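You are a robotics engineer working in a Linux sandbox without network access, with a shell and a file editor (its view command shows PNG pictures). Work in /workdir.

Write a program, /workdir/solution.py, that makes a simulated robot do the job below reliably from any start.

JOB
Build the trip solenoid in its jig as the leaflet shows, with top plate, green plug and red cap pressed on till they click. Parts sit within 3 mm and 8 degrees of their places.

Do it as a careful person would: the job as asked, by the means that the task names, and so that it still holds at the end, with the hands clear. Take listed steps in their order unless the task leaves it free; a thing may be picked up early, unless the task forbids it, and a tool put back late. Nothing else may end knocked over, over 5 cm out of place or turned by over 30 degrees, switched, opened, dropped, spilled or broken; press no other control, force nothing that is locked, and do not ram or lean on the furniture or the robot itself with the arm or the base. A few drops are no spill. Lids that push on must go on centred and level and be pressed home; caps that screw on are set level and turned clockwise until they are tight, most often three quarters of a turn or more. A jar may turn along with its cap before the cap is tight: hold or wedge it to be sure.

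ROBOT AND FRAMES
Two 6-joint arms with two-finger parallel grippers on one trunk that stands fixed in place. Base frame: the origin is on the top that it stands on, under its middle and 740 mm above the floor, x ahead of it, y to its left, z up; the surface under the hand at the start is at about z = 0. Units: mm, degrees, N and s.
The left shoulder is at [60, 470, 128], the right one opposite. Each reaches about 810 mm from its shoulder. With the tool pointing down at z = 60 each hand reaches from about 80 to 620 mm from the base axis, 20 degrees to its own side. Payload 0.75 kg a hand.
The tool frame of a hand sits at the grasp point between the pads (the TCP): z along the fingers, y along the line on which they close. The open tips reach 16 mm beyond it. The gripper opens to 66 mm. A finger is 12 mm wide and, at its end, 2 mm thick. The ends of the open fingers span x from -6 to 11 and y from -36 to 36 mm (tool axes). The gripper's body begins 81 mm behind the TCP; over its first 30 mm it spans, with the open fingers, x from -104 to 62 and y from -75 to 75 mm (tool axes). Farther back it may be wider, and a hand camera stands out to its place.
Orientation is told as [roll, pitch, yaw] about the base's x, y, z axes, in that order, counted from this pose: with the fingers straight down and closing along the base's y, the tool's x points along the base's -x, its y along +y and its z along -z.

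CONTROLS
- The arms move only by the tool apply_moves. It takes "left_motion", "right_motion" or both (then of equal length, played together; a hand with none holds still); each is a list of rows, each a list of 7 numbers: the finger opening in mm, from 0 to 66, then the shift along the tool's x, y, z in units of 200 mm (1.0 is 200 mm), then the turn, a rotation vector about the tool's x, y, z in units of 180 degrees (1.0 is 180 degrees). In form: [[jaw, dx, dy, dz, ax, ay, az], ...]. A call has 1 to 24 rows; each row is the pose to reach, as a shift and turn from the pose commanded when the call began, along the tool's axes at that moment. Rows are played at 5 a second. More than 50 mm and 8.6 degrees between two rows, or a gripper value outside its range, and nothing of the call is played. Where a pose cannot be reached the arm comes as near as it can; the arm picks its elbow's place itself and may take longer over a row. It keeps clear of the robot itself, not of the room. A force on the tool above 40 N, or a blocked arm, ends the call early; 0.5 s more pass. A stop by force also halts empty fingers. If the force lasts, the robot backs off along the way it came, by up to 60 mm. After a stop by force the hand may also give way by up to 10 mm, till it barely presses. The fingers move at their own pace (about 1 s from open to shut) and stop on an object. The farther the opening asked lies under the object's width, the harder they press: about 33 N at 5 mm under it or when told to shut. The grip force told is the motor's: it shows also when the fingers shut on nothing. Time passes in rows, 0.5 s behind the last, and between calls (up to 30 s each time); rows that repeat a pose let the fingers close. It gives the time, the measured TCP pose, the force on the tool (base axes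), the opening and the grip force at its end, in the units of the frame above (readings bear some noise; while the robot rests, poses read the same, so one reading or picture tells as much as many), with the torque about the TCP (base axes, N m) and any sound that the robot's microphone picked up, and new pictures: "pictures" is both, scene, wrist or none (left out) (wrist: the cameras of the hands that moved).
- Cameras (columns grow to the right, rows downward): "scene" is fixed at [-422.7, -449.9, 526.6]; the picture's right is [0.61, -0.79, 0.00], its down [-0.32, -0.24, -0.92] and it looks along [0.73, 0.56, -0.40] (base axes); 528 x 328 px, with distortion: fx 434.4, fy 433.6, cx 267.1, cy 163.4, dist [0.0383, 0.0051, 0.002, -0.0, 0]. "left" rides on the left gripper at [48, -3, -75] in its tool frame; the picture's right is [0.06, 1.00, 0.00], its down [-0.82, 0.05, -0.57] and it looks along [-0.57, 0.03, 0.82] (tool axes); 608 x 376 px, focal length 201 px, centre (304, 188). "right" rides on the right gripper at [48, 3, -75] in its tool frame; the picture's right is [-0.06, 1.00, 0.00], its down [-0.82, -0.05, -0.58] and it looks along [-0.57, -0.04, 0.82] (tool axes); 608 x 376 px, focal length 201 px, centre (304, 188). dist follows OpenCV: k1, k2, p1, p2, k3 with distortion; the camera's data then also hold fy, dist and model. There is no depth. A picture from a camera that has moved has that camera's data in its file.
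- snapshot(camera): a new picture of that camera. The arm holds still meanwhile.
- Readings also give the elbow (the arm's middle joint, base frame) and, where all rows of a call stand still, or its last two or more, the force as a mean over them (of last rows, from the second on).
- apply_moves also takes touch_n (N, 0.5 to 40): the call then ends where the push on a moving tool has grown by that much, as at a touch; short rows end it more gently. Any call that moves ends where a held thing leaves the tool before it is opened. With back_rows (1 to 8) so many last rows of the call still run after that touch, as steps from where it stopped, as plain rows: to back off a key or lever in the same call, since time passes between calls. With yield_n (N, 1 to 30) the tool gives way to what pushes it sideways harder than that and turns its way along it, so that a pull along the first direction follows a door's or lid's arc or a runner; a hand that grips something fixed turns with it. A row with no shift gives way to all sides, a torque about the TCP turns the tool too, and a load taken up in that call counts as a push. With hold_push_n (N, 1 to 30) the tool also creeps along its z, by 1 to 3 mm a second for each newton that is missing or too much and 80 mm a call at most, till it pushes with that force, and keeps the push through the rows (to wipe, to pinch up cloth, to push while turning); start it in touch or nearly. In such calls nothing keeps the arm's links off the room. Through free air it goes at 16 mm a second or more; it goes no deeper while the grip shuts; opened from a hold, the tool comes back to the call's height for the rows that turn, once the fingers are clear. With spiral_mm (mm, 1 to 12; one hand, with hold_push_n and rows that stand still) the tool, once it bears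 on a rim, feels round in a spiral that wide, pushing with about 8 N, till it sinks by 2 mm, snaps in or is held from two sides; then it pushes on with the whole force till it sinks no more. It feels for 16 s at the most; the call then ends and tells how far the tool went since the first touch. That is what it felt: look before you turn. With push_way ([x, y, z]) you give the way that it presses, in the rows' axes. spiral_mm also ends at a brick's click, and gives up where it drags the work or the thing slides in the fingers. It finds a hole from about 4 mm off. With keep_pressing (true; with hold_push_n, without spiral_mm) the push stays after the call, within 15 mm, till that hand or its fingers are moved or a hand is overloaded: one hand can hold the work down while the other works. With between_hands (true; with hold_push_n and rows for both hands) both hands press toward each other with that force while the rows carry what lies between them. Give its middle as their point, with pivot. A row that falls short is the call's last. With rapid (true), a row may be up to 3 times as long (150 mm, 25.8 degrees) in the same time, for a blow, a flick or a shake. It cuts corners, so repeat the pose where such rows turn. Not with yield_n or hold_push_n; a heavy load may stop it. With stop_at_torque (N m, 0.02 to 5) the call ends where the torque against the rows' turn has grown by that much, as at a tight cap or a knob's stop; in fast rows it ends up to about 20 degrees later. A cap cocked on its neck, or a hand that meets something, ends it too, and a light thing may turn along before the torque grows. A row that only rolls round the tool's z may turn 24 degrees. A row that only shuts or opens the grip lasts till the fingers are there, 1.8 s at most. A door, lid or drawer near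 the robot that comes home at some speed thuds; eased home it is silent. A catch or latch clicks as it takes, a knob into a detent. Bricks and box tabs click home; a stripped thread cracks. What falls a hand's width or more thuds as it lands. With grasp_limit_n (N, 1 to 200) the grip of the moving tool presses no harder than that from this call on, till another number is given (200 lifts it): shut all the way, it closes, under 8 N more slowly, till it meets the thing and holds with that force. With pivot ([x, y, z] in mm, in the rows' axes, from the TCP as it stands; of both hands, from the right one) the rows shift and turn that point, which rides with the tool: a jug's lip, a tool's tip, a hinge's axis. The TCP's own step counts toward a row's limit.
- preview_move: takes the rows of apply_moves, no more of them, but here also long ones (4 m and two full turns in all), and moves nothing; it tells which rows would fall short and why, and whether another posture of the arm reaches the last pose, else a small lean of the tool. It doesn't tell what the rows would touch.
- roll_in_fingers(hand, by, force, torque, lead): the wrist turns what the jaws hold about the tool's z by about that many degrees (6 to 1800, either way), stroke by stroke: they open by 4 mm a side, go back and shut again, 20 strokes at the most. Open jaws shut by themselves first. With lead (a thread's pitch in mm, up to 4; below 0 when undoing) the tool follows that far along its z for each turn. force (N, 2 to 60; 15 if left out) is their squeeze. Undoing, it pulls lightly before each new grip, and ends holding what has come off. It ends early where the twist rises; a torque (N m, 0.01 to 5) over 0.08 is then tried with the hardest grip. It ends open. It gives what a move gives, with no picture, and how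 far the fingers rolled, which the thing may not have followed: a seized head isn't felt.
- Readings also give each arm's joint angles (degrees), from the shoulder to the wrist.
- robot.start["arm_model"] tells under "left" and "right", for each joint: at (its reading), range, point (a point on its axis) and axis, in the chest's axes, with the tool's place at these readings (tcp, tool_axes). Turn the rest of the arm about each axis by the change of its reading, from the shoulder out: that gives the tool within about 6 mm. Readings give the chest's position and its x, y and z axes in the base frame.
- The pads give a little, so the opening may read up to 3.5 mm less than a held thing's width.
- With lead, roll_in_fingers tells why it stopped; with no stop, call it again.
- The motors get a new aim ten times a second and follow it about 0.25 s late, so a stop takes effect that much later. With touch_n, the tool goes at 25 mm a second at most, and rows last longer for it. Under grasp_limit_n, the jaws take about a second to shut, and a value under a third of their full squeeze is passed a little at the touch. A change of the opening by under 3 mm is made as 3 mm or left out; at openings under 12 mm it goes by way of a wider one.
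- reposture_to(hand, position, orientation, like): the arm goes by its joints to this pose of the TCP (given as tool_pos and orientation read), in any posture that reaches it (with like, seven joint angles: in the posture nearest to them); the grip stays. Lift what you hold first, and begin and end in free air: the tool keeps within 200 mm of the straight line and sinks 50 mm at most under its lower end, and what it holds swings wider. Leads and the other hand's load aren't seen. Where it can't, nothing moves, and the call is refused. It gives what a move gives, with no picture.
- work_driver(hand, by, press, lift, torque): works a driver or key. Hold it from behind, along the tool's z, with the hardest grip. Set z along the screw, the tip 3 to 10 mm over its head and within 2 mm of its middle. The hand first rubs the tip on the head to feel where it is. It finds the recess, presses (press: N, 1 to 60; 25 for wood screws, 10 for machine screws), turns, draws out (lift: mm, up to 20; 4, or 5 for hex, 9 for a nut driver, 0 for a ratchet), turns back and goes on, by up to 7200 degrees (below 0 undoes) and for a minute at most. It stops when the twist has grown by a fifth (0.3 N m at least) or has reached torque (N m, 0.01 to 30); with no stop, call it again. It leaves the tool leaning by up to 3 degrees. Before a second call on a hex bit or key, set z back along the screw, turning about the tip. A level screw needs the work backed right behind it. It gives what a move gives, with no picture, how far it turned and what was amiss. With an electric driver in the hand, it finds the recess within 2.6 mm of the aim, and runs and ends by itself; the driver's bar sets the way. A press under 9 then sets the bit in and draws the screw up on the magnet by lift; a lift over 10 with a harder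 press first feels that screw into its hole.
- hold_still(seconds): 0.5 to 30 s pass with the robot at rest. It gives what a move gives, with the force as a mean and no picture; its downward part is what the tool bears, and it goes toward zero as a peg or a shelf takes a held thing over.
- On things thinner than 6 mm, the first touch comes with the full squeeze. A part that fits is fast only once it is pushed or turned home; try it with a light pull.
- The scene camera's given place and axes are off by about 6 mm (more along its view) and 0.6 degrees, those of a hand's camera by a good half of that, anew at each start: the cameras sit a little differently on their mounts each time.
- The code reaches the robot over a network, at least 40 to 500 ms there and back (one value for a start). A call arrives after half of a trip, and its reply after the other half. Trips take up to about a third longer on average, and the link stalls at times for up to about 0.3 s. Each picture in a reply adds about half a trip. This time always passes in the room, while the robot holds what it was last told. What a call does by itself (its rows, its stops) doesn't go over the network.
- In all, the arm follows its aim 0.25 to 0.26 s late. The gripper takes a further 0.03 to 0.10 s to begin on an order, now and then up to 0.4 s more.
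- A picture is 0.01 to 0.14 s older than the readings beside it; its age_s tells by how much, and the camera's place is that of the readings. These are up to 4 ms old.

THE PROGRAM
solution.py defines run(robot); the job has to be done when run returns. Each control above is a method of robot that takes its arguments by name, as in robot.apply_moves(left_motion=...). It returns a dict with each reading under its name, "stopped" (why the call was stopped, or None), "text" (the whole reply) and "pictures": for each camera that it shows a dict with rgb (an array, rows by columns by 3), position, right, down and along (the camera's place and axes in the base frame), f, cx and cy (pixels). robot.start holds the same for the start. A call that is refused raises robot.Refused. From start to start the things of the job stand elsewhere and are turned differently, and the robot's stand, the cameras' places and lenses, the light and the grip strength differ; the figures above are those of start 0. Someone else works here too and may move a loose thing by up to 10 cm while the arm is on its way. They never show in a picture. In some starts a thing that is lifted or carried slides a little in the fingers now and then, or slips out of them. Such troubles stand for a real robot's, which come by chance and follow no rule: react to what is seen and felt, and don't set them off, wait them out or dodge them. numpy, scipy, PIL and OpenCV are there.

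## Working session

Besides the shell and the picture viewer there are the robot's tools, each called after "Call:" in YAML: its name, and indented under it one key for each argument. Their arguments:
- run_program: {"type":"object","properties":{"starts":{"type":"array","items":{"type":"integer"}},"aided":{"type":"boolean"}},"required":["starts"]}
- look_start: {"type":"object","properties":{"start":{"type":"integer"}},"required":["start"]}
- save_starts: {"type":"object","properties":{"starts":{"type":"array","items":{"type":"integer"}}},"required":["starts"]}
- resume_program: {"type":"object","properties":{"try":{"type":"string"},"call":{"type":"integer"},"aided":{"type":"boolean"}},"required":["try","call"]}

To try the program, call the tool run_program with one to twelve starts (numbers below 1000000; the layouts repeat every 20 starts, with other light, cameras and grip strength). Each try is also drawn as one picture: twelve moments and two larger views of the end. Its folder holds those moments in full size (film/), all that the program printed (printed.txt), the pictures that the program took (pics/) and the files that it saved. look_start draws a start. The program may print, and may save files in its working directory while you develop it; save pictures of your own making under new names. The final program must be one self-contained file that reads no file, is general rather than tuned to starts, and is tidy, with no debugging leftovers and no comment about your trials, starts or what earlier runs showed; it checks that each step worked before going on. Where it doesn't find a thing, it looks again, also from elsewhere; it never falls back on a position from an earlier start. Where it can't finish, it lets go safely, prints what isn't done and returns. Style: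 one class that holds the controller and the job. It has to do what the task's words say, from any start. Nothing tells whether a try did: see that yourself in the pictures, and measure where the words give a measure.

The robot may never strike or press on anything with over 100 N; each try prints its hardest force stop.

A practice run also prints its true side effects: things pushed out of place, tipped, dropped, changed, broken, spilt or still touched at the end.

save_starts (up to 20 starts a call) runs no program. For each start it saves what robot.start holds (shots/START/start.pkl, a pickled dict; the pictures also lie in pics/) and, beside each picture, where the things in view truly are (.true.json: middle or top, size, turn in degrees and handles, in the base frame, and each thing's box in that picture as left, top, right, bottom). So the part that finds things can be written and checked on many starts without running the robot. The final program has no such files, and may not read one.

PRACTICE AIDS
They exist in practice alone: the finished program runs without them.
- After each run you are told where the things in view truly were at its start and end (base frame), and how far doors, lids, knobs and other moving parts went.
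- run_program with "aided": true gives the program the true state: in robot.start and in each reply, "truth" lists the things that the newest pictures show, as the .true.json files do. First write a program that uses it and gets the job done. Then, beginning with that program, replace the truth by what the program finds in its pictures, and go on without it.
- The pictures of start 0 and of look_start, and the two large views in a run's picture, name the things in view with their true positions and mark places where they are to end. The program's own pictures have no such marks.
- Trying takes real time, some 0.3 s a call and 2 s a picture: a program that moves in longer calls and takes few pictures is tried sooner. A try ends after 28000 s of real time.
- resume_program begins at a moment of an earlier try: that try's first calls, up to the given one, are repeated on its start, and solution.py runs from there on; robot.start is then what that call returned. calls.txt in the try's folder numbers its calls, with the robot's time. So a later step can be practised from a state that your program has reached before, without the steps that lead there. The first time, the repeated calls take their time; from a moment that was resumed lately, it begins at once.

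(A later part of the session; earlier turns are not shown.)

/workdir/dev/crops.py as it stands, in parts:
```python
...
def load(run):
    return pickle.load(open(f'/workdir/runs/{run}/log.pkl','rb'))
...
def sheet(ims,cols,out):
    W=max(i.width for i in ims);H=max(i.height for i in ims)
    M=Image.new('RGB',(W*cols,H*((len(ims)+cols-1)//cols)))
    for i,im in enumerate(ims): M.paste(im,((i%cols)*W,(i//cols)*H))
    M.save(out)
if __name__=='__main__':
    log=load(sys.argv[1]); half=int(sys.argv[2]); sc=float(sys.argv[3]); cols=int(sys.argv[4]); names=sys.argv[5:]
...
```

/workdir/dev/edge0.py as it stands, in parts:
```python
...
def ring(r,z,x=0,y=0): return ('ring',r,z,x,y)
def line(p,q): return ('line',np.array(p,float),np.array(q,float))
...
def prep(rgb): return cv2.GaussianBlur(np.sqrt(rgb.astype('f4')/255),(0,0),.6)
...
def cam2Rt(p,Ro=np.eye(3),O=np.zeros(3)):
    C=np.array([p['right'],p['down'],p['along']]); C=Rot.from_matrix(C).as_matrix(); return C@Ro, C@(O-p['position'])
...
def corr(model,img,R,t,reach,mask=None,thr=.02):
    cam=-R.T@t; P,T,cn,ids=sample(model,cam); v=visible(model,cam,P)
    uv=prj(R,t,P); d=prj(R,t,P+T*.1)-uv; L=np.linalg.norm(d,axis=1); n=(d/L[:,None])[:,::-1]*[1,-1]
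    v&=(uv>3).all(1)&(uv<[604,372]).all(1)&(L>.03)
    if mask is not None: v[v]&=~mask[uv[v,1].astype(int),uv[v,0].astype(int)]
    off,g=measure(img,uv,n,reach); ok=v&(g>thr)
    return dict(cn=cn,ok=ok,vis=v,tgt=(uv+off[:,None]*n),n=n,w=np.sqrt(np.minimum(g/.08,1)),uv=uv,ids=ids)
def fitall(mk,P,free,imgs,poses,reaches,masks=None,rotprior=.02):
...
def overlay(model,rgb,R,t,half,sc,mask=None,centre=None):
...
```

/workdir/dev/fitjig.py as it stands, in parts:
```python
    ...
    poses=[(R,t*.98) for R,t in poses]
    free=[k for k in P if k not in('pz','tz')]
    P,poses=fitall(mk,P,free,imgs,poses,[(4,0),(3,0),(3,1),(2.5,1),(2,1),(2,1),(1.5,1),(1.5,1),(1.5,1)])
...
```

View /workdir/pics/m.png

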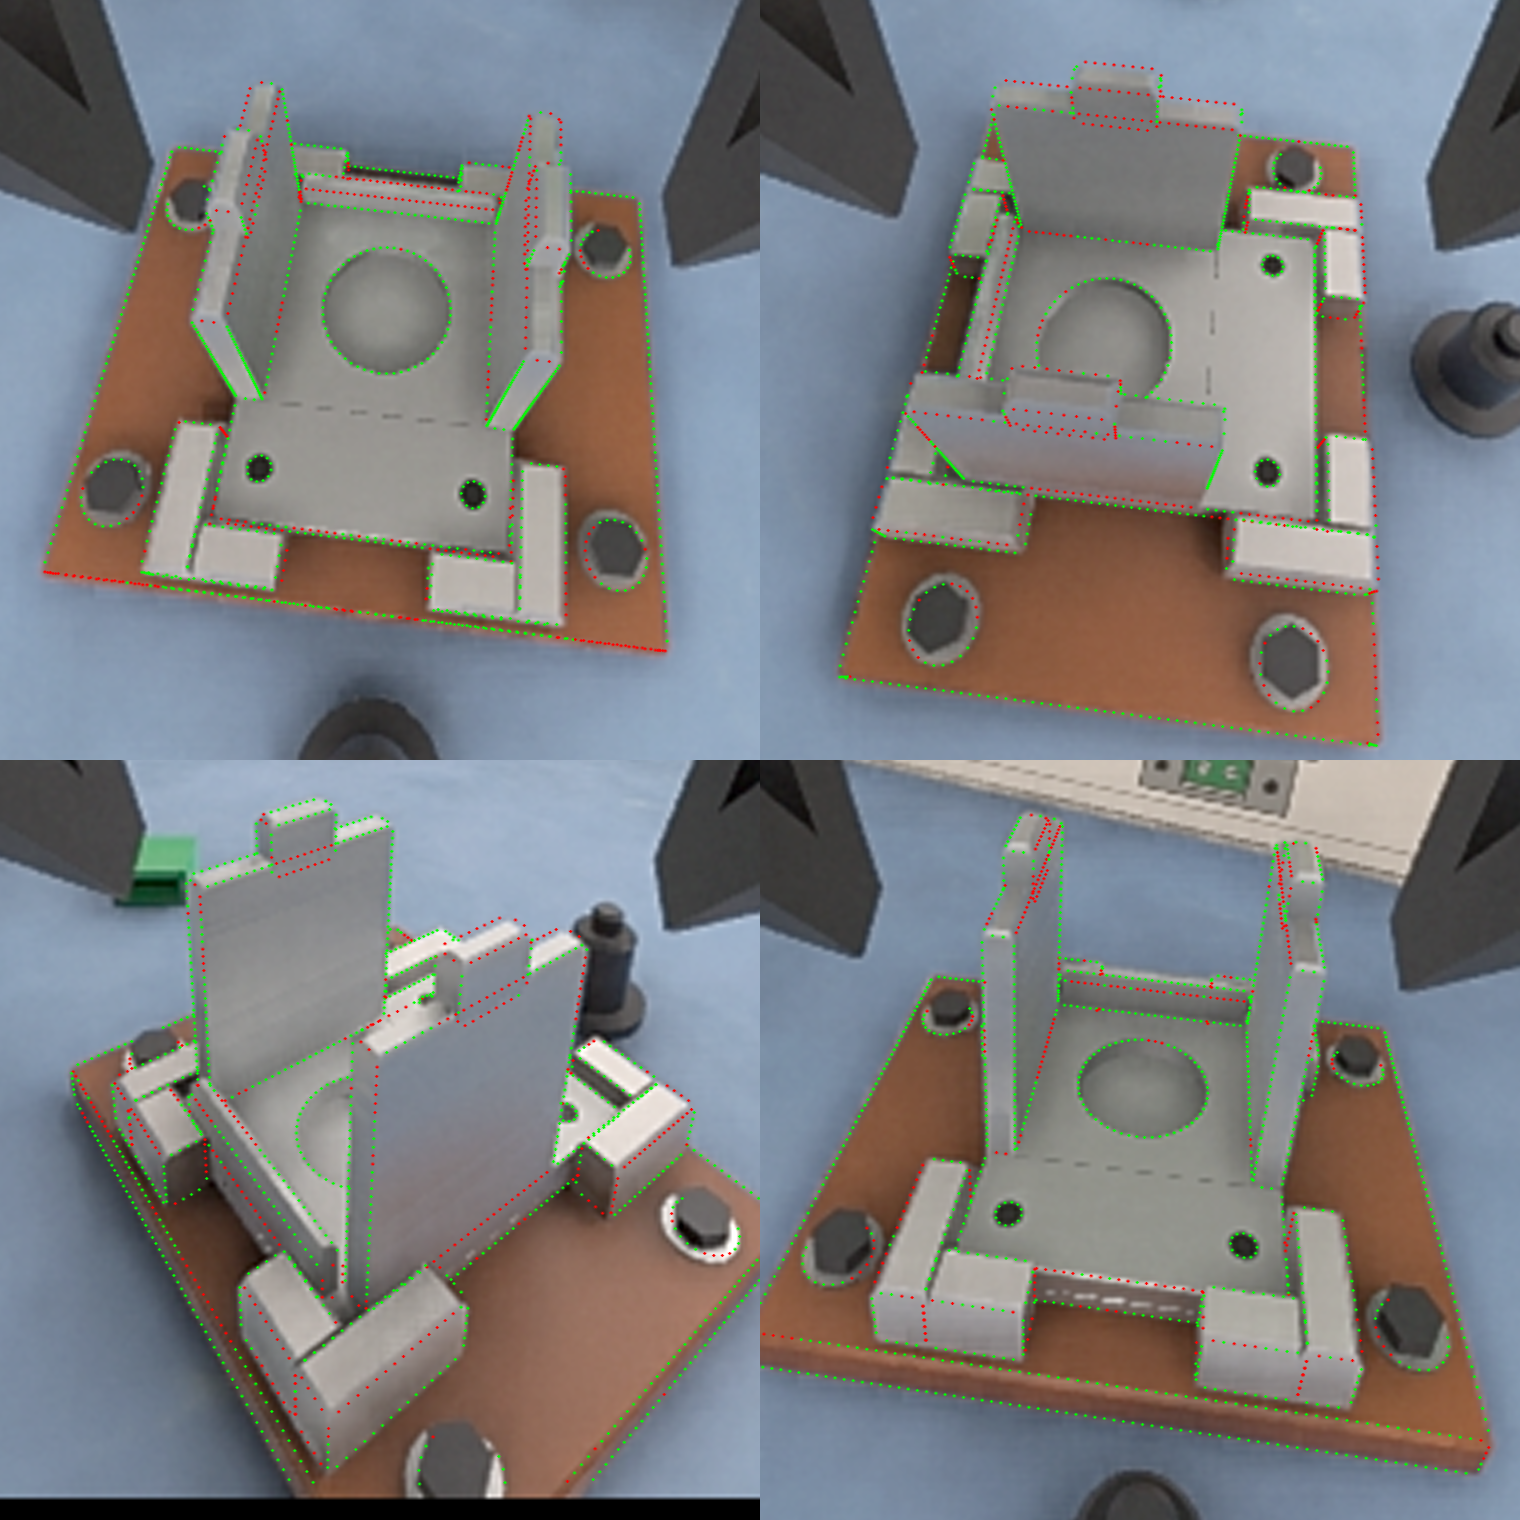

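```bash
cd /workdir; python3 - <<'E'
import pickle
for s in range(20):
    d=pickle.load(open(f'shots/{s}/start.pkl','rb'))
    print(s,[(c,p['f'],p['cx'],p['cy'],p['rgb'].shape[:2],'dist' in p) for c,p in d['pictures'].items()],d['left_tool_pos'],d['right_tool_pos'],d['arm_model']['left']['point'][1]) if s<8 else None
E
sed -i "s/free=\[k for k in P if k not in('pz','tz')\]/free=[k for k in P if k not in('pz','wo')]/; s/^    sheet/    #sheet/" dev/fitjig.py; python3 dev/fitjig.py
cat > dev/fitparts.py <<'E'
import sys; sys.path.insert(0,'dev')
from crops import *; from edge0 import *
log=load('005_start0')
def G(P): return type('g',(),P)
def core(P): g=G(P); return [cyl(13,0,g.f),cyl(g.r,g.f,g.h,edges='ts'),cyl(g.p,g.h,g.t,edges='ts')]
def spring(P): g=G(P); return [cyl(7,0,g.h),ring(g.r,g.h)]
def cap(P): g=G(P); return [cyl(10,0,g.h),cyl(g.r,g.h,g.t,edges='t')]
def plunger(P): g=G(P); return [cyl(8,g.b,g.h),cyl(g.r,g.h,g.t,edges='ts')]
def plug(P): g=G(P); return [box(-11,11,-g.l,g.l,0,g.h)]
def plate(P):
    g=G(P); m=[box(-33,33,-g.w,g.w,0,g.h),cyl(g.r,g.h,g.t),ring(g.b,g.t)]
    for s in(1,-1):
        c=[(s*g.s0,-g.sw,g.h),(s*g.s1,-g.sw,g.h),(s*g.s1,g.sw,g.h),(s*g.s0,g.sw,g.h)]
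        m+=[line(c[i],c[i-1]) for i in range(4)]
    return m
def coil(P):
    g=G(P); return [box(-21,21,-g.l,g.l,0,g.f),box(-21,21,-g.l,g.l,g.t0,g.t),ring(g.b,g.t),cyl(g.r,g.f,g.t0,edges='s'),ring(g.r,g.y0),ring(g.r,g.y1),
      box(-g.hw,g.hw,-g.h1,-g.h0,g.hb,g.hz),box(-g.tw,g.tw,-g.t1,-g.t2,g.hz,g.tz)]
M={'iron core':(core,dict(f=4,r=8,h=25,p=4,t=31),0,40),'return spring':(spring,dict(h=15.5,r=5),0,30),'striker cap':(cap,dict(h=16,r=8,t=18),0,30),'solenoid plunger':(plunger,dict(b=0,h=20,r=5,t=47.5),0,45),
'terminal plug':(plug,dict(l=11,h=13),0,36),'top plate':(plate,dict(w=21,h=8,r=12,t=16,b=5.5,s0=21.5,s1=27.5,sw=7.5),0,80),
'solenoid coil':(coil,dict(l=21,f=3,t0=45,t=48,b=8.7,r=18,y0=14,y1=34,hw=12,h1=39,h0=21,hb=0,hz=18,tw=8,t1=34,t2=28,tz=25),9,70)}
ims=[]
for name,(mk,P,off,half) in M.items():
    if len(sys.argv)>1 and not any(a in name for a in sys.argv[1:]): continue
    rgbs=[];poses=[]
    for k,r in enumerate(log):
        if r.get('tag',(0,0))[1]!=name: continue
        p=r['pictures'][r['tag'][0]]; t=[t for t in r['truth'] if t['name']==name][0]
        Ro=Rot.from_euler('z',t['yaw'],degrees=True).as_matrix(); O=np.array([*t['centre'][:2],0])+Ro@[0,off,0]
        R,tt=cam2Rt(p,Ro,O); img=prep(p['rgb'])
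        gx=cv2.Sobel(img,cv2.CV_32F,1,0);gy=cv2.Sobel(img,cv2.CV_32F,0,1); best=(0,)
        for sc in np.arange(.86,1.2,.02):
            c=corr(mk(P),img,R,tt*sc,1); uv=np.round(c['uv'][c['vis']]).astype(int); n=c['n'][c['vis']]
            for du in range(-32,33,1):
                dv=np.arange(-32,33)[:,None]; a=np.clip(uv[:,0]+du,0,607)+0*dv;b=np.clip(uv[:,1]+dv,0,375)
                s=np.minimum(np.linalg.norm(gx[b,a]*n[:,:1]+gy[b,a]*n[:,1:],axis=2),.4).mean(1)
                if s.max()>best[0]: best=(s.max(),sc,du,s.argmax()-32)
        tt=tt*best[1]; tt=tt+np.array([best[2],best[3],0])*tt[2]/F
        rgbs.append(p['rgb']);poses.append((R,tt))
    print(name,end=' ')
    P,poses=fitall(mk,P,list(P),[prep(r) for r in rgbs],poses,[(3,0),(3,0),(3,1),(2.5,1),(2,1),(2,1),(1.5,1),(1.5,1),(1.5,1)],rotprior=.3)
    ims+=[overlay(mk(P),rgbs[i],*poses[i],half,150/half) for i in(0,-2,-1 if name!='solenoid coil' else 5)]
sheet(ims,6,'pics/m.png')
E
time python3 dev/fitparts.py
```

```text
0 [('scene', 434.4, 267.1, 163.4, (328, 528), True), ('right', 201.1, 304.0, 188.0, (376, 608), False), ('left', 201.1, 304.0, 188.0, (376, 608), False)] [321.2, 149.8, 230.9] [359.7, -213.7, 232.0] [60.0, 470.0, 0.0]
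1 [('scene', 434.4, 267.1, 163.4, (328, 528), True), ('right', 201.1, 304.0, 188.0, (376, 608), False), ('left', 201.1, 304.0, 188.0, (376, 608), False)] [289.1, 28.8, 229.5] [330.9, -323.0, 282.6] [60.0, 470.0, 0.0]
2 [('scene', 434.4, 267.1, 163.4, (328, 528), True), ('right', 201.1, 304.0, 188.0, (376, 608), False), ('left', 201.1, 304.0, 188.0, (376, 608), False)] [317.1, 158.1, 230.8] [323.0, -145.3, 231.7] [60.0, 470.0, 0.0]
3 [('scene', 434.4, 267.1, 163.4, (328, 528), True), ('right', 201.1, 304.0, 188.0, (376, 608), False), ('left', 201.1, 304.0, 188.0, (376, 608), False)] [279.4, 218.6, 315.7] [285.1, -53.3, 264.5] [60.0, 470.0, 0.0]
4 [('scene', 425.0, 267.1, 163.4, (328, 528), True), ('right', 201.1, 304.0, 188.0, (376, 608), False), ('left', 201.1, 304.0, 188.0, (376, 608), False)] [270.4, 229.4, 321.8] [289.3, -22.8, 229.4] [60.0, 470.0, 0.0]
5 [('scene', 434.4, 267.1, 163.4, (328, 528), True), ('right', 201.1, 304.0, 188.0, (376, 608), False), ('left', 201.1, 304.0, 188.0, (376, 608), False)] [338.5, 105.8, 230.6] [316.6, -158.9, 272.8] [60.0, 470.0, 0.0]
6 [('scene', 434.4, 267.1, 163.4, (328, 528), True), ('right', 201.1, 304.0, 188.0, (376, 608), False), ('left', 201.1, 304.0, 188.0, (376, 608), False)] [331.0, 126.6, 264.3] [332.0, -123.7, 231.0] [60.0, 470.0, 0.0]
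7 [('scene', 434.4, 267.1, 163.4, (328, 528), True), ('right', 201.1, 304.0, 188.0, (376, 608), False), ('left', 201.1, 304.0, 188.0, (376, 608), False)] [322.4, 146.0, 231.2] [323.4, -144.1, 252.5] [60.0, 470.0, 0.0]
med res 0.23 10093 {'xn': -53.08, 'xf': 36.27, 'cy': 56.8, 'pz0': -1.02, 'bn': -39.16, 'bf': 20.7, 'by': 47.98, 'wr': 5.72, 'wz1': 8.96, 'hx': -32.99, 'hy': 20.04, 'hr': 2.24, 'fz': 16.04, 'wx': 21.07, 'wz': 64.39, 'wi': 21.78, 'tx': 7.01, 'rr': 13.33, 'yn': -41.91, 'kn': -51.47, 'kn1': -27.13, 'kn2': -43.37, 'ky0': 28.52, 'ky1': 36.4, 'ky2': 13.27, 'kz': 19.69, 'kf': 34.31, 'kf1': 9.38, 'kf2': 26.59, 'l0': 21.65, 'l1': 25.35, 'lz': 23.08, 'ly': 21.77, 'wo': 27.0, 'pz': 8.0, 'tz': 71.98}
iron core med res 0.195 569 {'f': 3.81, 'r': 7.81, 'h': 23.62, 'p': 3.87, 't': 30.05}
return spring med res 0.23 324 {'h': 14.39, 'r': 5.14}
striker cap med res 0.098 420 {'h': 15.93, 'r': 8.11, 't': 18.18}
solenoid plunger med res 0.188 443 {'b': 1.03, 'h': 19.23, 'r': 4.98, 't': 47.28}
terminal plug med res 0.17 898 {'l': 10.66, 'h': 12.38}
top plate med res 0.157 2375 {'w': 21.03, 'h': 7.96, 'r': 12.76, 't': 16.12, 'b': 5.51, 's0': 21.34, 's1': 27.56, 'sw': 7.52}
solenoid coil med res 0.134 4196 {'l': 21.03, 'f': 2.84, 't0': 44.61, 't': 47.72, 'b': 8.2, 'r': 19.06, 'y0': 14.93, 'y1': 32.99, 'hw': 11.96, 'h1': 38.84, 'h0': 21.15, 'hb': 0.17, 'hz': 15.75, 'tw': 7.73, 't1': 33.5, 't2': 27.04, 'tz': 22.23}
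real	0m40.345s
user	0m42.192s
sys	0m0.139s
```

View /workdir/pics/m.png

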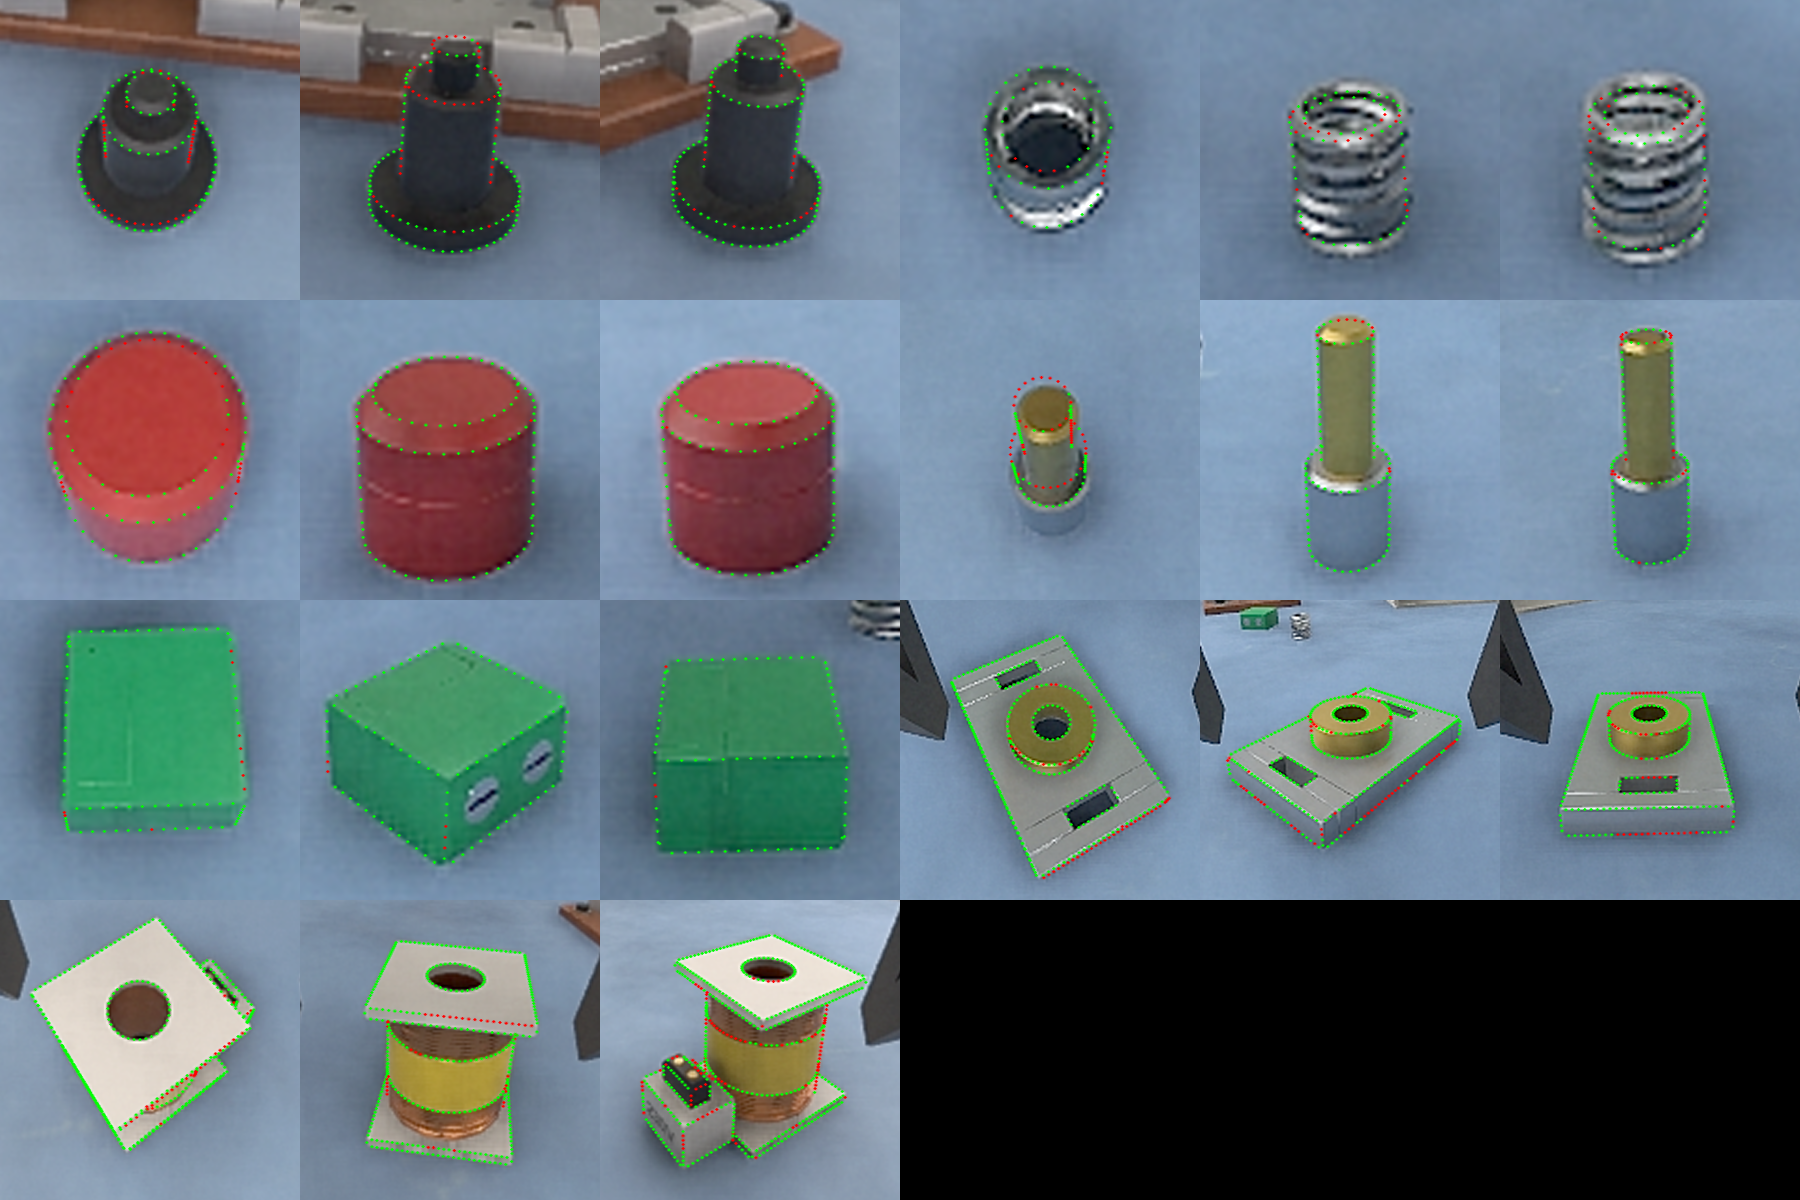

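```bash
cd /workdir
cat > dev/base.py <<'E'
import numpy as np, pickle, json
from scipy.spatial.transform import Rotation as Rot
R0=np.diag([-1.,1,-1])
def rpy2R(o): return Rot.from_euler('xyz',o,degrees=True).as_matrix()@R0
def R2rpy(R): return Rot.from_matrix(R@R0).as_euler('xyz',degrees=True)
class Bot:
    def __init__(s,robot):
        s.r=robot; s.last=robot.start; s.jaw={'left':66.,'right':66.}; s.log=[dict(robot.start)]
        s.cmd={h:s.pose(h) for h in s.jaw}
    def pose(s,h): return np.array(s.last[h+'_tool_pos'],float), rpy2R(s.last[h+'_orientation'])
    def rec(s,res):
        if 'left_tool_pos' in res: s.last=res
        s.log.append({**res,'cmd':dict(s.cmd)}); return res
    def move(s,h,p,R,jaw=None,step=45.,dstep=8.,settle=1,**kw):
        if jaw is not None: s.jaw[h]=jaw
        while True:
            p0,Rc=s.cmd[h]
            d=Rc.T@(np.array(p)-p0); w=Rot.from_matrix(Rc.T@R).as_rotvec(degrees=True)
            n=int(max(1,np.ceil(np.linalg.norm(d)/step),np.ceil(np.linalg.norm(w)/dstep)))
            m=min(n,24-settle)
            rows=[[s.jaw[h],*(d*(i+1)/n/200),*(w*(i+1)/n/180)] for i in range(m)]
            rows+=[rows[-1]]*settle
            s.cmd[h]=(p0+Rc@d*m/n,Rc@Rot.from_rotvec(w*m/n,degrees=True).as_matrix())
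            res=s.rec(s.r.apply_moves(**{h+'_motion':[list(map(float,r)) for r in rows]},**(kw if m==n else {})))
            if m==n or res['stopped']: return res
    def snap(s,c): return s.rec(s.r.snapshot(camera=c))
    def hold(s,t): return s.rec(s.r.hold_still(seconds=t))
    def tag(s,*a): s.log[-1]['tag']=a
    def save(s): pickle.dump(s.log,open('log.pkl','wb'))
def truth(res): return {t['name']:t for t in res['truth']}
E
cat > dev/e2.py <<'E'
def run(robot):
    b=Bot(robot); T=truth(robot.start); rng=np.random.default_rng(1)
    O=np.array(T['solenoid yoke']['centre'])*[1,1,0]+[8,0,0]
    for h,o,sg in(('left','right',1),('right','left',-1)):
        b.move(o,[250,-330*sg,230],rpy2R([0,0,0]))
        b.move(h,[250,200*sg,200],rpy2R([0,0,0]))
        for j in(50,35,20,8,0,66):
            b.move(h,*b.cmd[h],jaw=j,settle=4,pictures='wrist'); b.tag(h,'jaw',j)
        S=np.array([60,470*sg,0]); az=np.degrees(np.arctan2(*(O-S)[1::-1]))
        for i in range(26):
            y=-sg*(110-i*6)+rng.uniform(-10,10); pit=rng.choice([0,0,0,-15,-25]); z=rng.uniform(105,150)
            f=np.array([np.cos(np.radians(y)),np.sin(np.radians(y)),0])
            p=O+rng.uniform(-30,30,3)+f*pit*2; p[2]=z
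            v=(p-S)[:2]; L=np.linalg.norm(v); p[:2]=S[:2]+v*min(1,555/L)
            b.move(h,p,rpy2R([rng.uniform(-5,5),pit,y]),settle=2,pictures='wrist'); b.tag(h,'jig')
        p=O+[0,0,110]; v=(p-S)[:2]; p[:2]=S[:2]+v*min(1,540/np.linalg.norm(v)); R=rpy2R([0,0,-90*sg])
        b.move(h,p,R,settle=0); b.tag(h,'settle')
        for k in range(3): b.hold(.5); b.tag(h,'settle')
        for ax in range(3):
            for d in [1]*5+[-1]*10+[1]*5:
                p=p+np.eye(3)[ax]*d*1.5; b.move(h,p,R,settle=0); b.tag(h,'step',ax,d)
        for k in range(40):
            b.move(h,p+rng.normal(0,3,3),Rot.from_rotvec(rng.normal(0,.5,3),degrees=True).as_matrix()@R,settle=0); b.tag(h,'rand')
        b.move(h,[250,330*sg,230],rpy2R([0,0,0]))
    b.move('left',[250,100,230],rpy2R([0,0,0]),jaw=20)
    for q,o in(([250,-40,200],[0,-50,90]),([250,-20,240],[0,-60,90]),([170,-40,200],[0,-50,60])):
        b.move('right',q,rpy2R(o),settle=3,pictures='wrist'); b.tag('right','other')
    b.move('right',[250,-40,200],rpy2R([0,-50,90]))
    for y in(-45,-90,-135):
        b.move('left',[250,100,230],rpy2R([0,0,y])); b.snap('right'); b.tag('right','other')
    b.save()
E
cat dev/base.py dev/e2.py > solution.py
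```

```text
(no output)
```

Call:
run_program:
  starts: [8,15,6]
  aided: true

```text
start 8: the program ran to its end; ended at 347 s after 289 calls; force stops 0; side effects: none; picture: runs/006_start8/film.png
truly, at the start (base frame, mm): iron core middle [105.0, 74.0, 16.0], turned 6.0 degrees; return spring middle [217.0, 147.0, 8.0], turned 126.0 degrees; solenoid coil middle [265.0, 254.0, 24.0], turned -72.0 degrees; solenoid plunger middle [133.0, -150.0, 24.0], turned 41.0 degrees; top plate middle [323.0, -111.0, 8.0], turned 71.0 degrees; terminal plug middle [211.0, 81.0, 7.0], turned 49.0 degrees; striker cap middle [303.0, -203.0, 9.0], turned 47.0 degrees; solenoid yoke middle [292.0, 0.0, 41.0], turned -90.0 degrees; leaflet middle [556.0, -40.0, 133.0], turned -79.0 degrees
truly, at the end (base frame, mm): iron core middle [105.0, 74.0, 16.0], turned 6.0 degrees; return spring middle [217.0, 147.0, 8.0], turned 126.0 degrees; solenoid coil middle [265.0, 254.0, 24.0], turned -72.0 degrees; solenoid plunger middle [133.0, -150.0, 24.0], turned 41.0 degrees; top plate middle [323.0, -111.0, 8.0], turned 71.0 degrees; terminal plug middle [211.0, 81.0, 7.0], turned 49.0 degrees; striker cap middle [303.0, -203.0, 9.0], turned 47.0 degrees; solenoid yoke middle [292.0, 0.0, 41.0], turned -90.0 degrees; leaflet middle [556.0, -40.0, 133.0], turned -79.0 degrees

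start 15: the program ran to its end; ended at 303 s after 289 calls; force stops 0; side effects: none; picture: runs/006_start15/film.png
truly, at the start (base frame, mm): iron core middle [106.0, -14.0, 16.0], turned -18.0 degrees; return spring middle [227.0, 64.0, 8.0], turned -14.0 degrees; solenoid coil middle [303.0, 205.0, 24.0], turned 76.0 degrees; solenoid plunger middle [385.0, -168.0, 24.0], turned 13.0 degrees; top plate middle [193.0, -108.0, 8.0], turned 5.0 degrees; terminal plug middle [293.0, 89.0, 7.0], turned 104.0 degrees; striker cap middle [490.0, -197.0, 9.0], turned -16.0 degrees; leaflet middle [509.0, 108.0, 133.0], turned -82.0 degrees; solenoid yoke middle [292.0, 0.0, 41.0], turned -90.0 degrees
truly, at the end (base frame, mm): iron core middle [106.0, -14.0, 16.0], turned -18.0 degrees; return spring middle [227.0, 64.0, 8.0], turned -14.0 degrees; solenoid coil middle [303.0, 205.0, 24.0], turned 76.0 degrees; solenoid plunger middle [385.0, -168.0, 24.0], turned 13.0 degrees; top plate middle [193.0, -108.0, 8.0], turned 5.0 degrees; terminal plug middle [293.0, 89.0, 7.0], turned 104.0 degrees; striker cap middle [490.0, -197.0, 9.0], turned -16.0 degrees; solenoid yoke middle [292.0, 0.0, 41.0], turned -90.0 degrees; leaflet middle [509.0, 108.0, 133.0], turned -82.0 degrees

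start 6: the program ran to its end; ended at 357 s after 289 calls; force stops 0; side effects: none; picture: runs/006_start6/film.png
truly, at the start (base frame, mm): iron core middle [348.0, -21.0, 16.0], turned 105.0 degrees; return spring middle [146.0, 73.0, 8.0], turned -129.0 degrees; solenoid coil middle [201.0, 176.0, 24.0], turned 112.0 degrees; solenoid plunger middle [313.0, 231.0, 24.0], turned -156.0 degrees; top plate middle [216.0, -147.0, 8.0], turned 154.0 degrees; terminal plug middle [253.0, -62.0, 7.0], turned 168.0 degrees; striker cap middle [200.0, -10.0, 9.0], turned -29.0 degrees; solenoid yoke middle [292.0, 50.0, 41.0], turned -90.0 degrees; leaflet middle [550.0, -17.0, 133.0], turned -90.0 degrees
truly, at the end (base frame, mm): iron core middle [348.0, -21.0, 16.0], turned 105.0 degrees; return spring middle [146.0, 73.0, 8.0], turned -129.0 degrees; solenoid coil middle [201.0, 176.0, 24.0], turned 112.0 degrees; solenoid plunger middle [313.0, 231.0, 24.0], turned -156.0 degrees; top plate middle [216.0, -147.0, 8.0], turned 154.0 degrees; terminal plug middle [253.0, -62.0, 7.0], turned 168.0 degrees; striker cap middle [200.0, -10.0, 9.0], turned -29.0 degrees; solenoid yoke middle [292.0, 50.0, 41.0], turned -90.0 degrees; leaflet middle [550.0, -17.0, 133.0], turned -90.0 degrees
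```

```bash
cd /workdir; cat > dev/kin.py <<'E'
import numpy as np
from scipy.spatial.transform import Rotation as Rot
J6=[0,1,3,4,5,6]
class Kin:
    def __init__(s,m,chest=(0,0,128)):
        s.at=np.array(m['at'])[J6]; s.pt=np.array(m['point'])[J6]+chest; s.ax=np.array(m['axis'])[J6]; s.ax/=np.linalg.norm(s.ax,axis=1)[:,None]
        s.tcp=np.array(m['tcp'])+chest; s.R=Rot.from_matrix(np.array(m['tool_axes']).T).as_matrix()
    def fk(s,q):
        R=np.eye(3);t=np.zeros(3);A=[];P=[]
        for i in range(6):
            A.append(R@s.ax[i]);P.append(R@s.pt[i]+t)
            Q=Rot.from_rotvec(s.ax[i]*(q[i]-s.at[i]),degrees=True).as_matrix(); t=t+R@(s.pt[i]-Q@s.pt[i]); R=R@Q
        return R@s.tcp+t,R@s.R,np.array(A),np.array(P)
    def jac(s,q):
        p,R,A,P=s.fk(q); return np.vstack([np.cross(A,p-P).T*np.pi/180,A.T])
    def ik(s,p,R,q):
        q=np.array(q,float)
        for i in range(8):
            a,B,_,_=s.fk(q); q=q+np.linalg.solve(s.jac(q),np.r_[p-a,Rot.from_matrix(R@B.T).as_rotvec(degrees=True)])
        return q
E
cat > dev/an2.py <<'E'
import sys; sys.path.insert(0,'dev')
from crops import *; from base import *; from kin import *
np.set_printoptions(precision=2,suppress=True,linewidth=200)
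log=load(sys.argv[1]); h=sys.argv[2]; K=Kin(log[0]['arm_model'][h]); prev=None; E=[]
for r in log:
    if r.get('tag',[0])[0]!=h or r['tag'][1] not in('settle','step','rand','jig'): continue
    q0=np.array(r[h+'_joint angles'])[J6]; p=np.array(r[h+'_tool_pos']);R=rpy2R(r[h+'_orientation'])
    if r['tag'][1]=='jig': E.append(K.fk(q0)[0]-p); continue
    q=K.ik(p,R,q0); qc=K.ik(*r['cmd'][h],q0)
    if prev is not None and (r['tag'][1]!='rand' or len(sys.argv)>3) and not(r['tag'][1]=='step' and r['tag'][2]==1): print(r['tag'][1:],r['t'],'e',r['cmd'][h][0]-p,'qc-q',qc-q,'dq',q-prev,np.array(r[h+'_wrist_force']))
    prev=q
print(q0,np.mean(E,0),np.std(E,0))
E
python3 dev/an2.py 006_start8 left
```

```text
('settle',) 70.4 e [ 1.1  0.4 -2.7] qc-q [-0.18  0.25  0.08  0.13 -0.15 -0.19] dq [-0.02  0.02 -0.04  0.    0.02 -0.12] [-5.2 10.  -2.2]
('settle',) 71.6 e [ 1.   0.5 -2.7] qc-q [-0.17  0.21  0.14  0.13 -0.17 -0.18] dq [-0.    0.04 -0.06  0.    0.03 -0.  ] [-5.9  8.9 -0.9]
('settle',) 72.8 e [ 0.9  0.5 -2.7] qc-q [-0.16  0.2   0.16  0.13 -0.18 -0.17] dq [-0.01  0.01 -0.02  0.    0.01 -0.01] [-5.9  8.8 -1.6]
('step', 0, 1) 73.7 e [ 1.6  0.1 -3.2] qc-q [-0.21  0.39 -0.07  0.13 -0.14 -0.22] dq [-0.1  -0.01 -0.08  0.    0.09 -0.1 ] [-8.1 15.3 -2.6]
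('step', 0, 1) 74.6 e [ 1.4  0.3 -3. ] qc-q [-0.2   0.32  0.02  0.13 -0.15 -0.21] dq [-0.15  0.25 -0.41  0.    0.15 -0.15] [-8.3 15.2 -3.2]
('step', 0, 1) 75.5 e [ 0.6  0.  -3.2] qc-q [-0.11  0.29  0.09  0.13 -0.21 -0.12] dq [-0.24  0.21 -0.4   0.    0.19 -0.24] [-9.1 14.8 -2.7]
('step', 0, 1) 76.3 e [ 1.5 -0.4 -3.1] qc-q [-0.17  0.5  -0.29  0.13 -0.03 -0.18] dq [-0.08 -0.02  0.05  0.   -0.03 -0.08] [-6.5 11.5 -2.6]
('step', 0, 1) 77.2 e [ 1.2 -0.2 -2.2] qc-q [-0.17  0.32 -0.14  0.18 -0.08 -0.18] dq [-0.15  0.37 -0.47 -0.05  0.2  -0.14] [-8.3 14.5 -4.3]
('step', 0, -1) 78.1 e [-0.5 -0.2 -2.2] qc-q [-0.01  0.11  0.23  0.18 -0.25 -0.02] dq [-0.02  0.02 -0.04  0.    0.02 -0.02] [-5.7 10.1 -1.7]
('step', 0, -1) 79.0 e [-2.  -0.2 -2.1] qc-q [ 0.13 -0.08  0.54  0.18 -0.37  0.12] dq [ 0.    0.    0.02 -0.   -0.02  0.  ] [-0.7  2.5  0.6]
('step', 0, -1) 79.9 e [-2.7  0.5 -1.9] qc-q [ 0.17 -0.33  0.95  0.18 -0.53  0.16] dq [ 0.11  0.07 -0.09 -0.    0.02  0.11] [ 3.1 -3.3  2.9]
('step', 0, -1) 80.8 e [-2.7 -0.3  0. ] qc-q [ 0.22 -0.5   0.89  0.14 -0.65  0.21] dq [ 0.09 -0.01  0.38  0.04 -0.01  0.09] [ 4.7 -7.3  3.2]
('step', 0, -1) 81.7 e [-2.6 -0.2  1.7] qc-q [ 0.19 -0.62  0.77  0.18 -0.51  0.18] dq [ 0.18 -0.06  0.43 -0.04 -0.28  0.18] [ 6.1 -8.7  3.8]
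('step', 0, -1) 82.6 e [-2.3  0.3  2.6] qc-q [ 0.16 -0.84  0.99  0.14 -0.64  0.15] dq [ 0.18  0.04  0.1   0.04 -0.01  0.18] [ 5.4 -8.8  3.3]
('step', 0, -1) 83.5 e [-2.8  0.4  3.3] qc-q [ 0.18 -1.02  1.16  0.18 -0.72  0.17] dq [ 0.12 -0.    0.14 -0.04 -0.05  0.12] [ 5.4 -9.   3. ]
('step', 0, -1) 84.3 e [-2.5 -0.2  6.4] qc-q [ 0.2  -1.23  0.93  0.14 -0.65  0.19] dq [ 0.13  0.04  0.53  0.04 -0.21  0.13] [  7.  -12.9   2.1]
('step', 0, -1) 85.2 e [-1.8  0.2  7.3] qc-q [ 0.1  -1.34  0.95  0.18 -0.64  0.08] dq [ 0.25 -0.06  0.29 -0.04 -0.13  0.25] [  6.6 -11.6   2.2]
('step', 0, -1) 86.1 e [-2.  -0.4  9.4] qc-q [ 0.15 -1.47  0.78  0.18 -0.56  0.13] dq [ 0.1  -0.04  0.47  0.   -0.21  0.1 ] [  8.  -14.2   1.9]
('step', 0, 1) 87.0 e [-0.1 -0.2  9.4] qc-q [-0.05 -1.3   0.48  0.18 -0.43 -0.07] dq [ 0.05  0.   -0.    0.    0.    0.05] [ 4.6 -8.6  0.2]
('step', 0, 1) 87.8 e [ 1.4 -0.2  9.3] qc-q [-0.19 -1.12  0.19  0.18 -0.32 -0.21] dq [-0.   -0.   -0.01  0.    0.02 -0.  ] [ 2.9 -5.4  0.3]
('step', 0, 1) 88.7 e [ 2.2 -0.5  9.1] qc-q [-0.24 -0.88 -0.2   0.13 -0.08 -0.26] dq [-0.1  -0.07  0.09  0.04 -0.11 -0.1 ] [-0.3  1.9 -2.1]
('step', 0, 1) 89.6 e [ 2.3 -0.2  7.6] qc-q [-0.26 -0.69 -0.23  0.14 -0.01 -0.28] dq [-0.12 -0.01 -0.28 -0.    0.06 -0.12] [-4.3  8.4 -4.9]
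('step', 0, 1) 90.5 e [ 1.8 -0.8  6.8] qc-q [-0.17 -0.51 -0.4   0.09  0.06 -0.18] dq [-0.24 -0.   -0.15  0.04  0.06 -0.24] [-4.4  7.4 -5.1]
('step', 2, 1) 109.2 e [ 0.6  0.6 11.8] qc-q [-0.14 -1.58  0.53  0.14 -0.33 -0.16] dq [-0.01  0.03 -0.03 -0.05  0.09 -0.  ] [  6.1 -12.1   0.7]
('step', 2, 1) 110.0 e [ 0.6  0.3 13.3] qc-q [-0.13 -1.53  0.16  0.14 -0.01 -0.14] dq [-0.01 -0.07  0.13 -0.   -0.06 -0.01] [ 2.4 -7.1 -2.2]
('step', 2, 1) 110.9 e [ 0.8 -0.6 14.4] qc-q [-0.1  -1.52 -0.08  0.14 -0.01 -0.12] dq [-0.02 -0.04 -0.   -0.    0.27 -0.02] [ 0.3 -1.3 -5.3]
('step', 2, 1) 111.8 e [ 1.3 -1.1 15.5] qc-q [-0.13 -1.56 -0.22  0.15 -0.05 -0.15] dq [ 0.02  0.02 -0.11 -0.    0.31  0.03] [-1.5  3.4 -6.4]
('step', 2, 1) 112.7 e [ 0.7 -0.9 14.7] qc-q [-0.06 -1.57 -0.06  0.1  -0.12 -0.08] dq [-0.06 -0.01 -0.42  0.04  0.34 -0.07] [-2.3  3.  -5.3]
('step', 2, -1) 113.6 e [ 0.6 -0.9 12.8] qc-q [-0.09 -1.51  0.21  0.19 -0.39 -0.11] dq [ 0.02 -0.04 -0.01 -0.09  0.    0.03] [ 2.2 -6.4 -0.7]
('step', 2, -1) 114.5 e [ 0.9 -0.7 11.2] qc-q [-0.11 -1.41  0.34  0.14 -0.54 -0.12] dq [ 0.02 -0.07  0.11  0.05 -0.13  0.02] [ 4.4 -8.7 -0.2]
('step', 2, -1) 115.4 e [0.5 0.1 9.3] qc-q [-0.11 -1.41  0.71  0.14 -0.68 -0.12] dq [ 0.    0.02 -0.12  0.   -0.13 -0.  ] [  6.1 -12.3   2.1]
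('step', 2, -1) 116.2 e [0.  0.2 9.3] qc-q [-0.08 -1.38  0.65  0.19 -0.52 -0.1 ] dq [-0.03 -0.01  0.3  -0.04 -0.43 -0.02] [  6.8 -14.    1.9]
('step', 2, -1) 117.2 e [-0.2  0.6  7.9] qc-q [-0.05 -1.3   0.79  0.1  -0.56 -0.06] dq [-0.03 -0.04  0.1   0.09 -0.23 -0.04] [  7.1 -12.    3.2]
('step', 2, -1) 118.0 e [-0.2  1.1  6.9] qc-q [-0.09 -1.28  0.94  0.14 -0.6  -0.1 ] dq [ 0.04  0.    0.09 -0.04 -0.23  0.04] [  6.3 -11.2   2.2]
('step', 2, -1) 118.9 e [-0.4  1.5  5.5] qc-q [-0.09 -1.16  1.01  0.14 -0.56 -0.1 ] dq [-0.   -0.09  0.17  0.   -0.31 -0.  ] [ 5.2 -9.7  1.8]
('step', 2, -1) 119.8 e [-0.1  0.8  6.1] qc-q [-0.07 -1.1   0.78  0.1  -0.53 -0.08] dq [-0.02 -0.03  0.45  0.04 -0.29 -0.02] [  5.9 -11.6   2.5]
('step', 2, -1) 120.7 e [-0.3  1.1  4.8] qc-q [-0.08 -1.05  0.93  0.14 -0.6  -0.09] dq [ 0.01 -0.02  0.08 -0.04 -0.19  0.02] [  5.7 -11.1   2.7]
('step', 2, -1) 121.6 e [0.2 0.2 6.2] qc-q [-0.08 -1.02  0.61  0.14 -0.53 -0.1 ] dq [ 0.    0.01  0.54 -0.   -0.33  0.01] [  6.3 -10.9   2.3]
('step', 2, 1) 122.4 e [0.3 0.2 7.8] qc-q [-0.09 -1.05  0.35  0.14 -0.24 -0.11] dq [ 0.01 -0.01  0.04  0.   -0.03  0.01] [ 2.7 -3.8 -0.9]
('step', 2, 1) 123.3 e [0.3 0.2 9.1] qc-q [-0.09 -1.07  0.15  0.14 -0.02 -0.11] dq [-0.   -0.01 -0.03  0.    0.03 -0.  ] [ 0.7 -1.3 -1.4]
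('step', 2, 1) 124.2 e [ 0.5 -0.3 10.4] qc-q [-0.07 -1.08 -0.08  0.1   0.09 -0.08] dq [-0.02 -0.02  0.    0.04  0.15 -0.02] [-1.3  1.7 -3.3]
('step', 2, 1) 125.1 e [ 0.6 -0.5 10.9] qc-q [-0.07 -1.23  0.09  0.1  -0.15 -0.08] dq [ 0.    0.12 -0.4  -0.    0.5   0.  ] [-3.4  5.8 -3.9]
('step', 2, 1) 126.0 e [ 0.7 -0.8 11.9] qc-q [-0.08 -1.25 -0.08  0.14 -0.06 -0.1 ] dq [ 0.01 -0.01 -0.07 -0.05  0.17  0.02] [-2.7  6.6 -4.8]
[ 63.7  38.4  56.2  -1.2  86.5 -25.8] [ 0.01 -0.07  0.04] [0.31 0.23 0.27]
```

```bash
cd /workdir; cat > dev/an2b.py <<'E'
import sys; sys.path.insert(0,'dev')
from crops import *; from base import *; from kin import *
np.set_printoptions(precision=2,suppress=True,linewidth=200)
import cv2
def plot(series,out,W=1500,H=170):
    im=np.full((H*len(series),W,3),255,'uint8')
    for i,(name,ys) in enumerate(series):
        lo=min(np.min(y) for y in ys);hi=max(np.max(y) for y in ys)+1e-6
        for y,c in zip(ys,[(255,0,0),(0,0,255),(0,160,0),(0,0,0)]):
            pts=np.c_[np.arange(len(y))*(W-70)/len(y)+65,i*H+H-8-(np.array(y)-lo)/(hi-lo)*(H-16)].astype(int)
            cv2.polylines(im,[pts],False,c,1,cv2.LINE_AA)
            for p in pts: cv2.circle(im,tuple(map(int,p)),2,c,-1)
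        cv2.putText(im,f'{hi:.2f}',(0,i*H+14),0,.4,0);cv2.putText(im,f'{lo:.2f}',(0,i*H+H-4),0,.4,0);cv2.putText(im,name,(0,i*H+H//2),0,.5,0); im[i*H]=180
    Image.fromarray(im).save(out)
if __name__=='__main__':
    log=load(sys.argv[1]); h=sys.argv[2]; K=Kin(log[0]['arm_model'][h]); Q=[];C=[];Q0=[];O=[]
    for r in log:
        if r.get('tag',[0])[0]!=h or r['tag'][1] not in('settle','step','rand'): continue
        q0=np.array(r[h+'_joint angles'])[J6]; p=np.array(r[h+'_tool_pos']);R=rpy2R(r[h+'_orientation'])
        Q.append(K.ik(p,R,q0)); C.append(K.ik(*r['cmd'][h],q0)); Q0.append(q0)
    Q,C,Q0=map(np.array,(Q,C,Q0))
    plot([(f'j{j+1}',[Q[:,j],C[:,j],Q0[:,j]]) for j in range(6)],'pics/m.png')
E
python3 dev/an2b.py 006_start15 right; python3 - <<'E'
import pickle
l=pickle.load(open('/workdir/runs/006_start15/log.pkl','rb'))
print(l[60]['text']); print([k for k in l[60]])
E
```

```text
t: 81.8
left_tool_pos: [299.3, 2.1, 104.2]
left_orientation: [-0.1, 0.5, -89.9]
left_wrist_force: [5.1, -11.9, 2.7]
left_moment: [0.2, 0.12, 0.02]
left_width: 66.0
left_grasp_force: 0.1
left_joint angles: [63.0, 37.1, 0.0, 58.1, -0.2, 85.3, -27.0]
left_elbow: [163.8, 266.0, 330.8]
right_tool_pos: [251.2, -330.8, 230.0]
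right_orientation: [0.2, -0.1, 0.1]
right_wrist_force: [0.6, 1.5, -0.1]
right_moment: [0.01, 0.02, -0.04]
right_width: 66.0
right_grasp_force: 0.1
right_joint angles: [36.0, -23.3, 0.0, 112.8, 0.1, 90.4, 35.9]
right_elbow: [8.1, -507.9, 427.1]
left joints allow a turn about the tool's z of: [140.0, -200.0]
chest position: [0.1, -0.1, 128.1]
chest axes: [[1.0, 0.0, 0.0], [0.0, 1.0, 0.0], [0.0, 0.0, 1.0]]
['stopped', 'text', 't', 'left_tool_pos', 'left_orientation', 'left_wrist_force', 'left_moment', 'left_width', 'left_grasp_force', 'left_joint angles', 'left_elbow', 'right_tool_pos', 'right_orientation', 'right_wrist_force', 'right_moment', 'right_width', 'right_grasp_force', 'right_joint angles', 'right_elbow', "left joints allow a turn about the tool's z of", 'chest position', 'chest axes', 'truth', 'pictures', 'cmd', 'tag']
```

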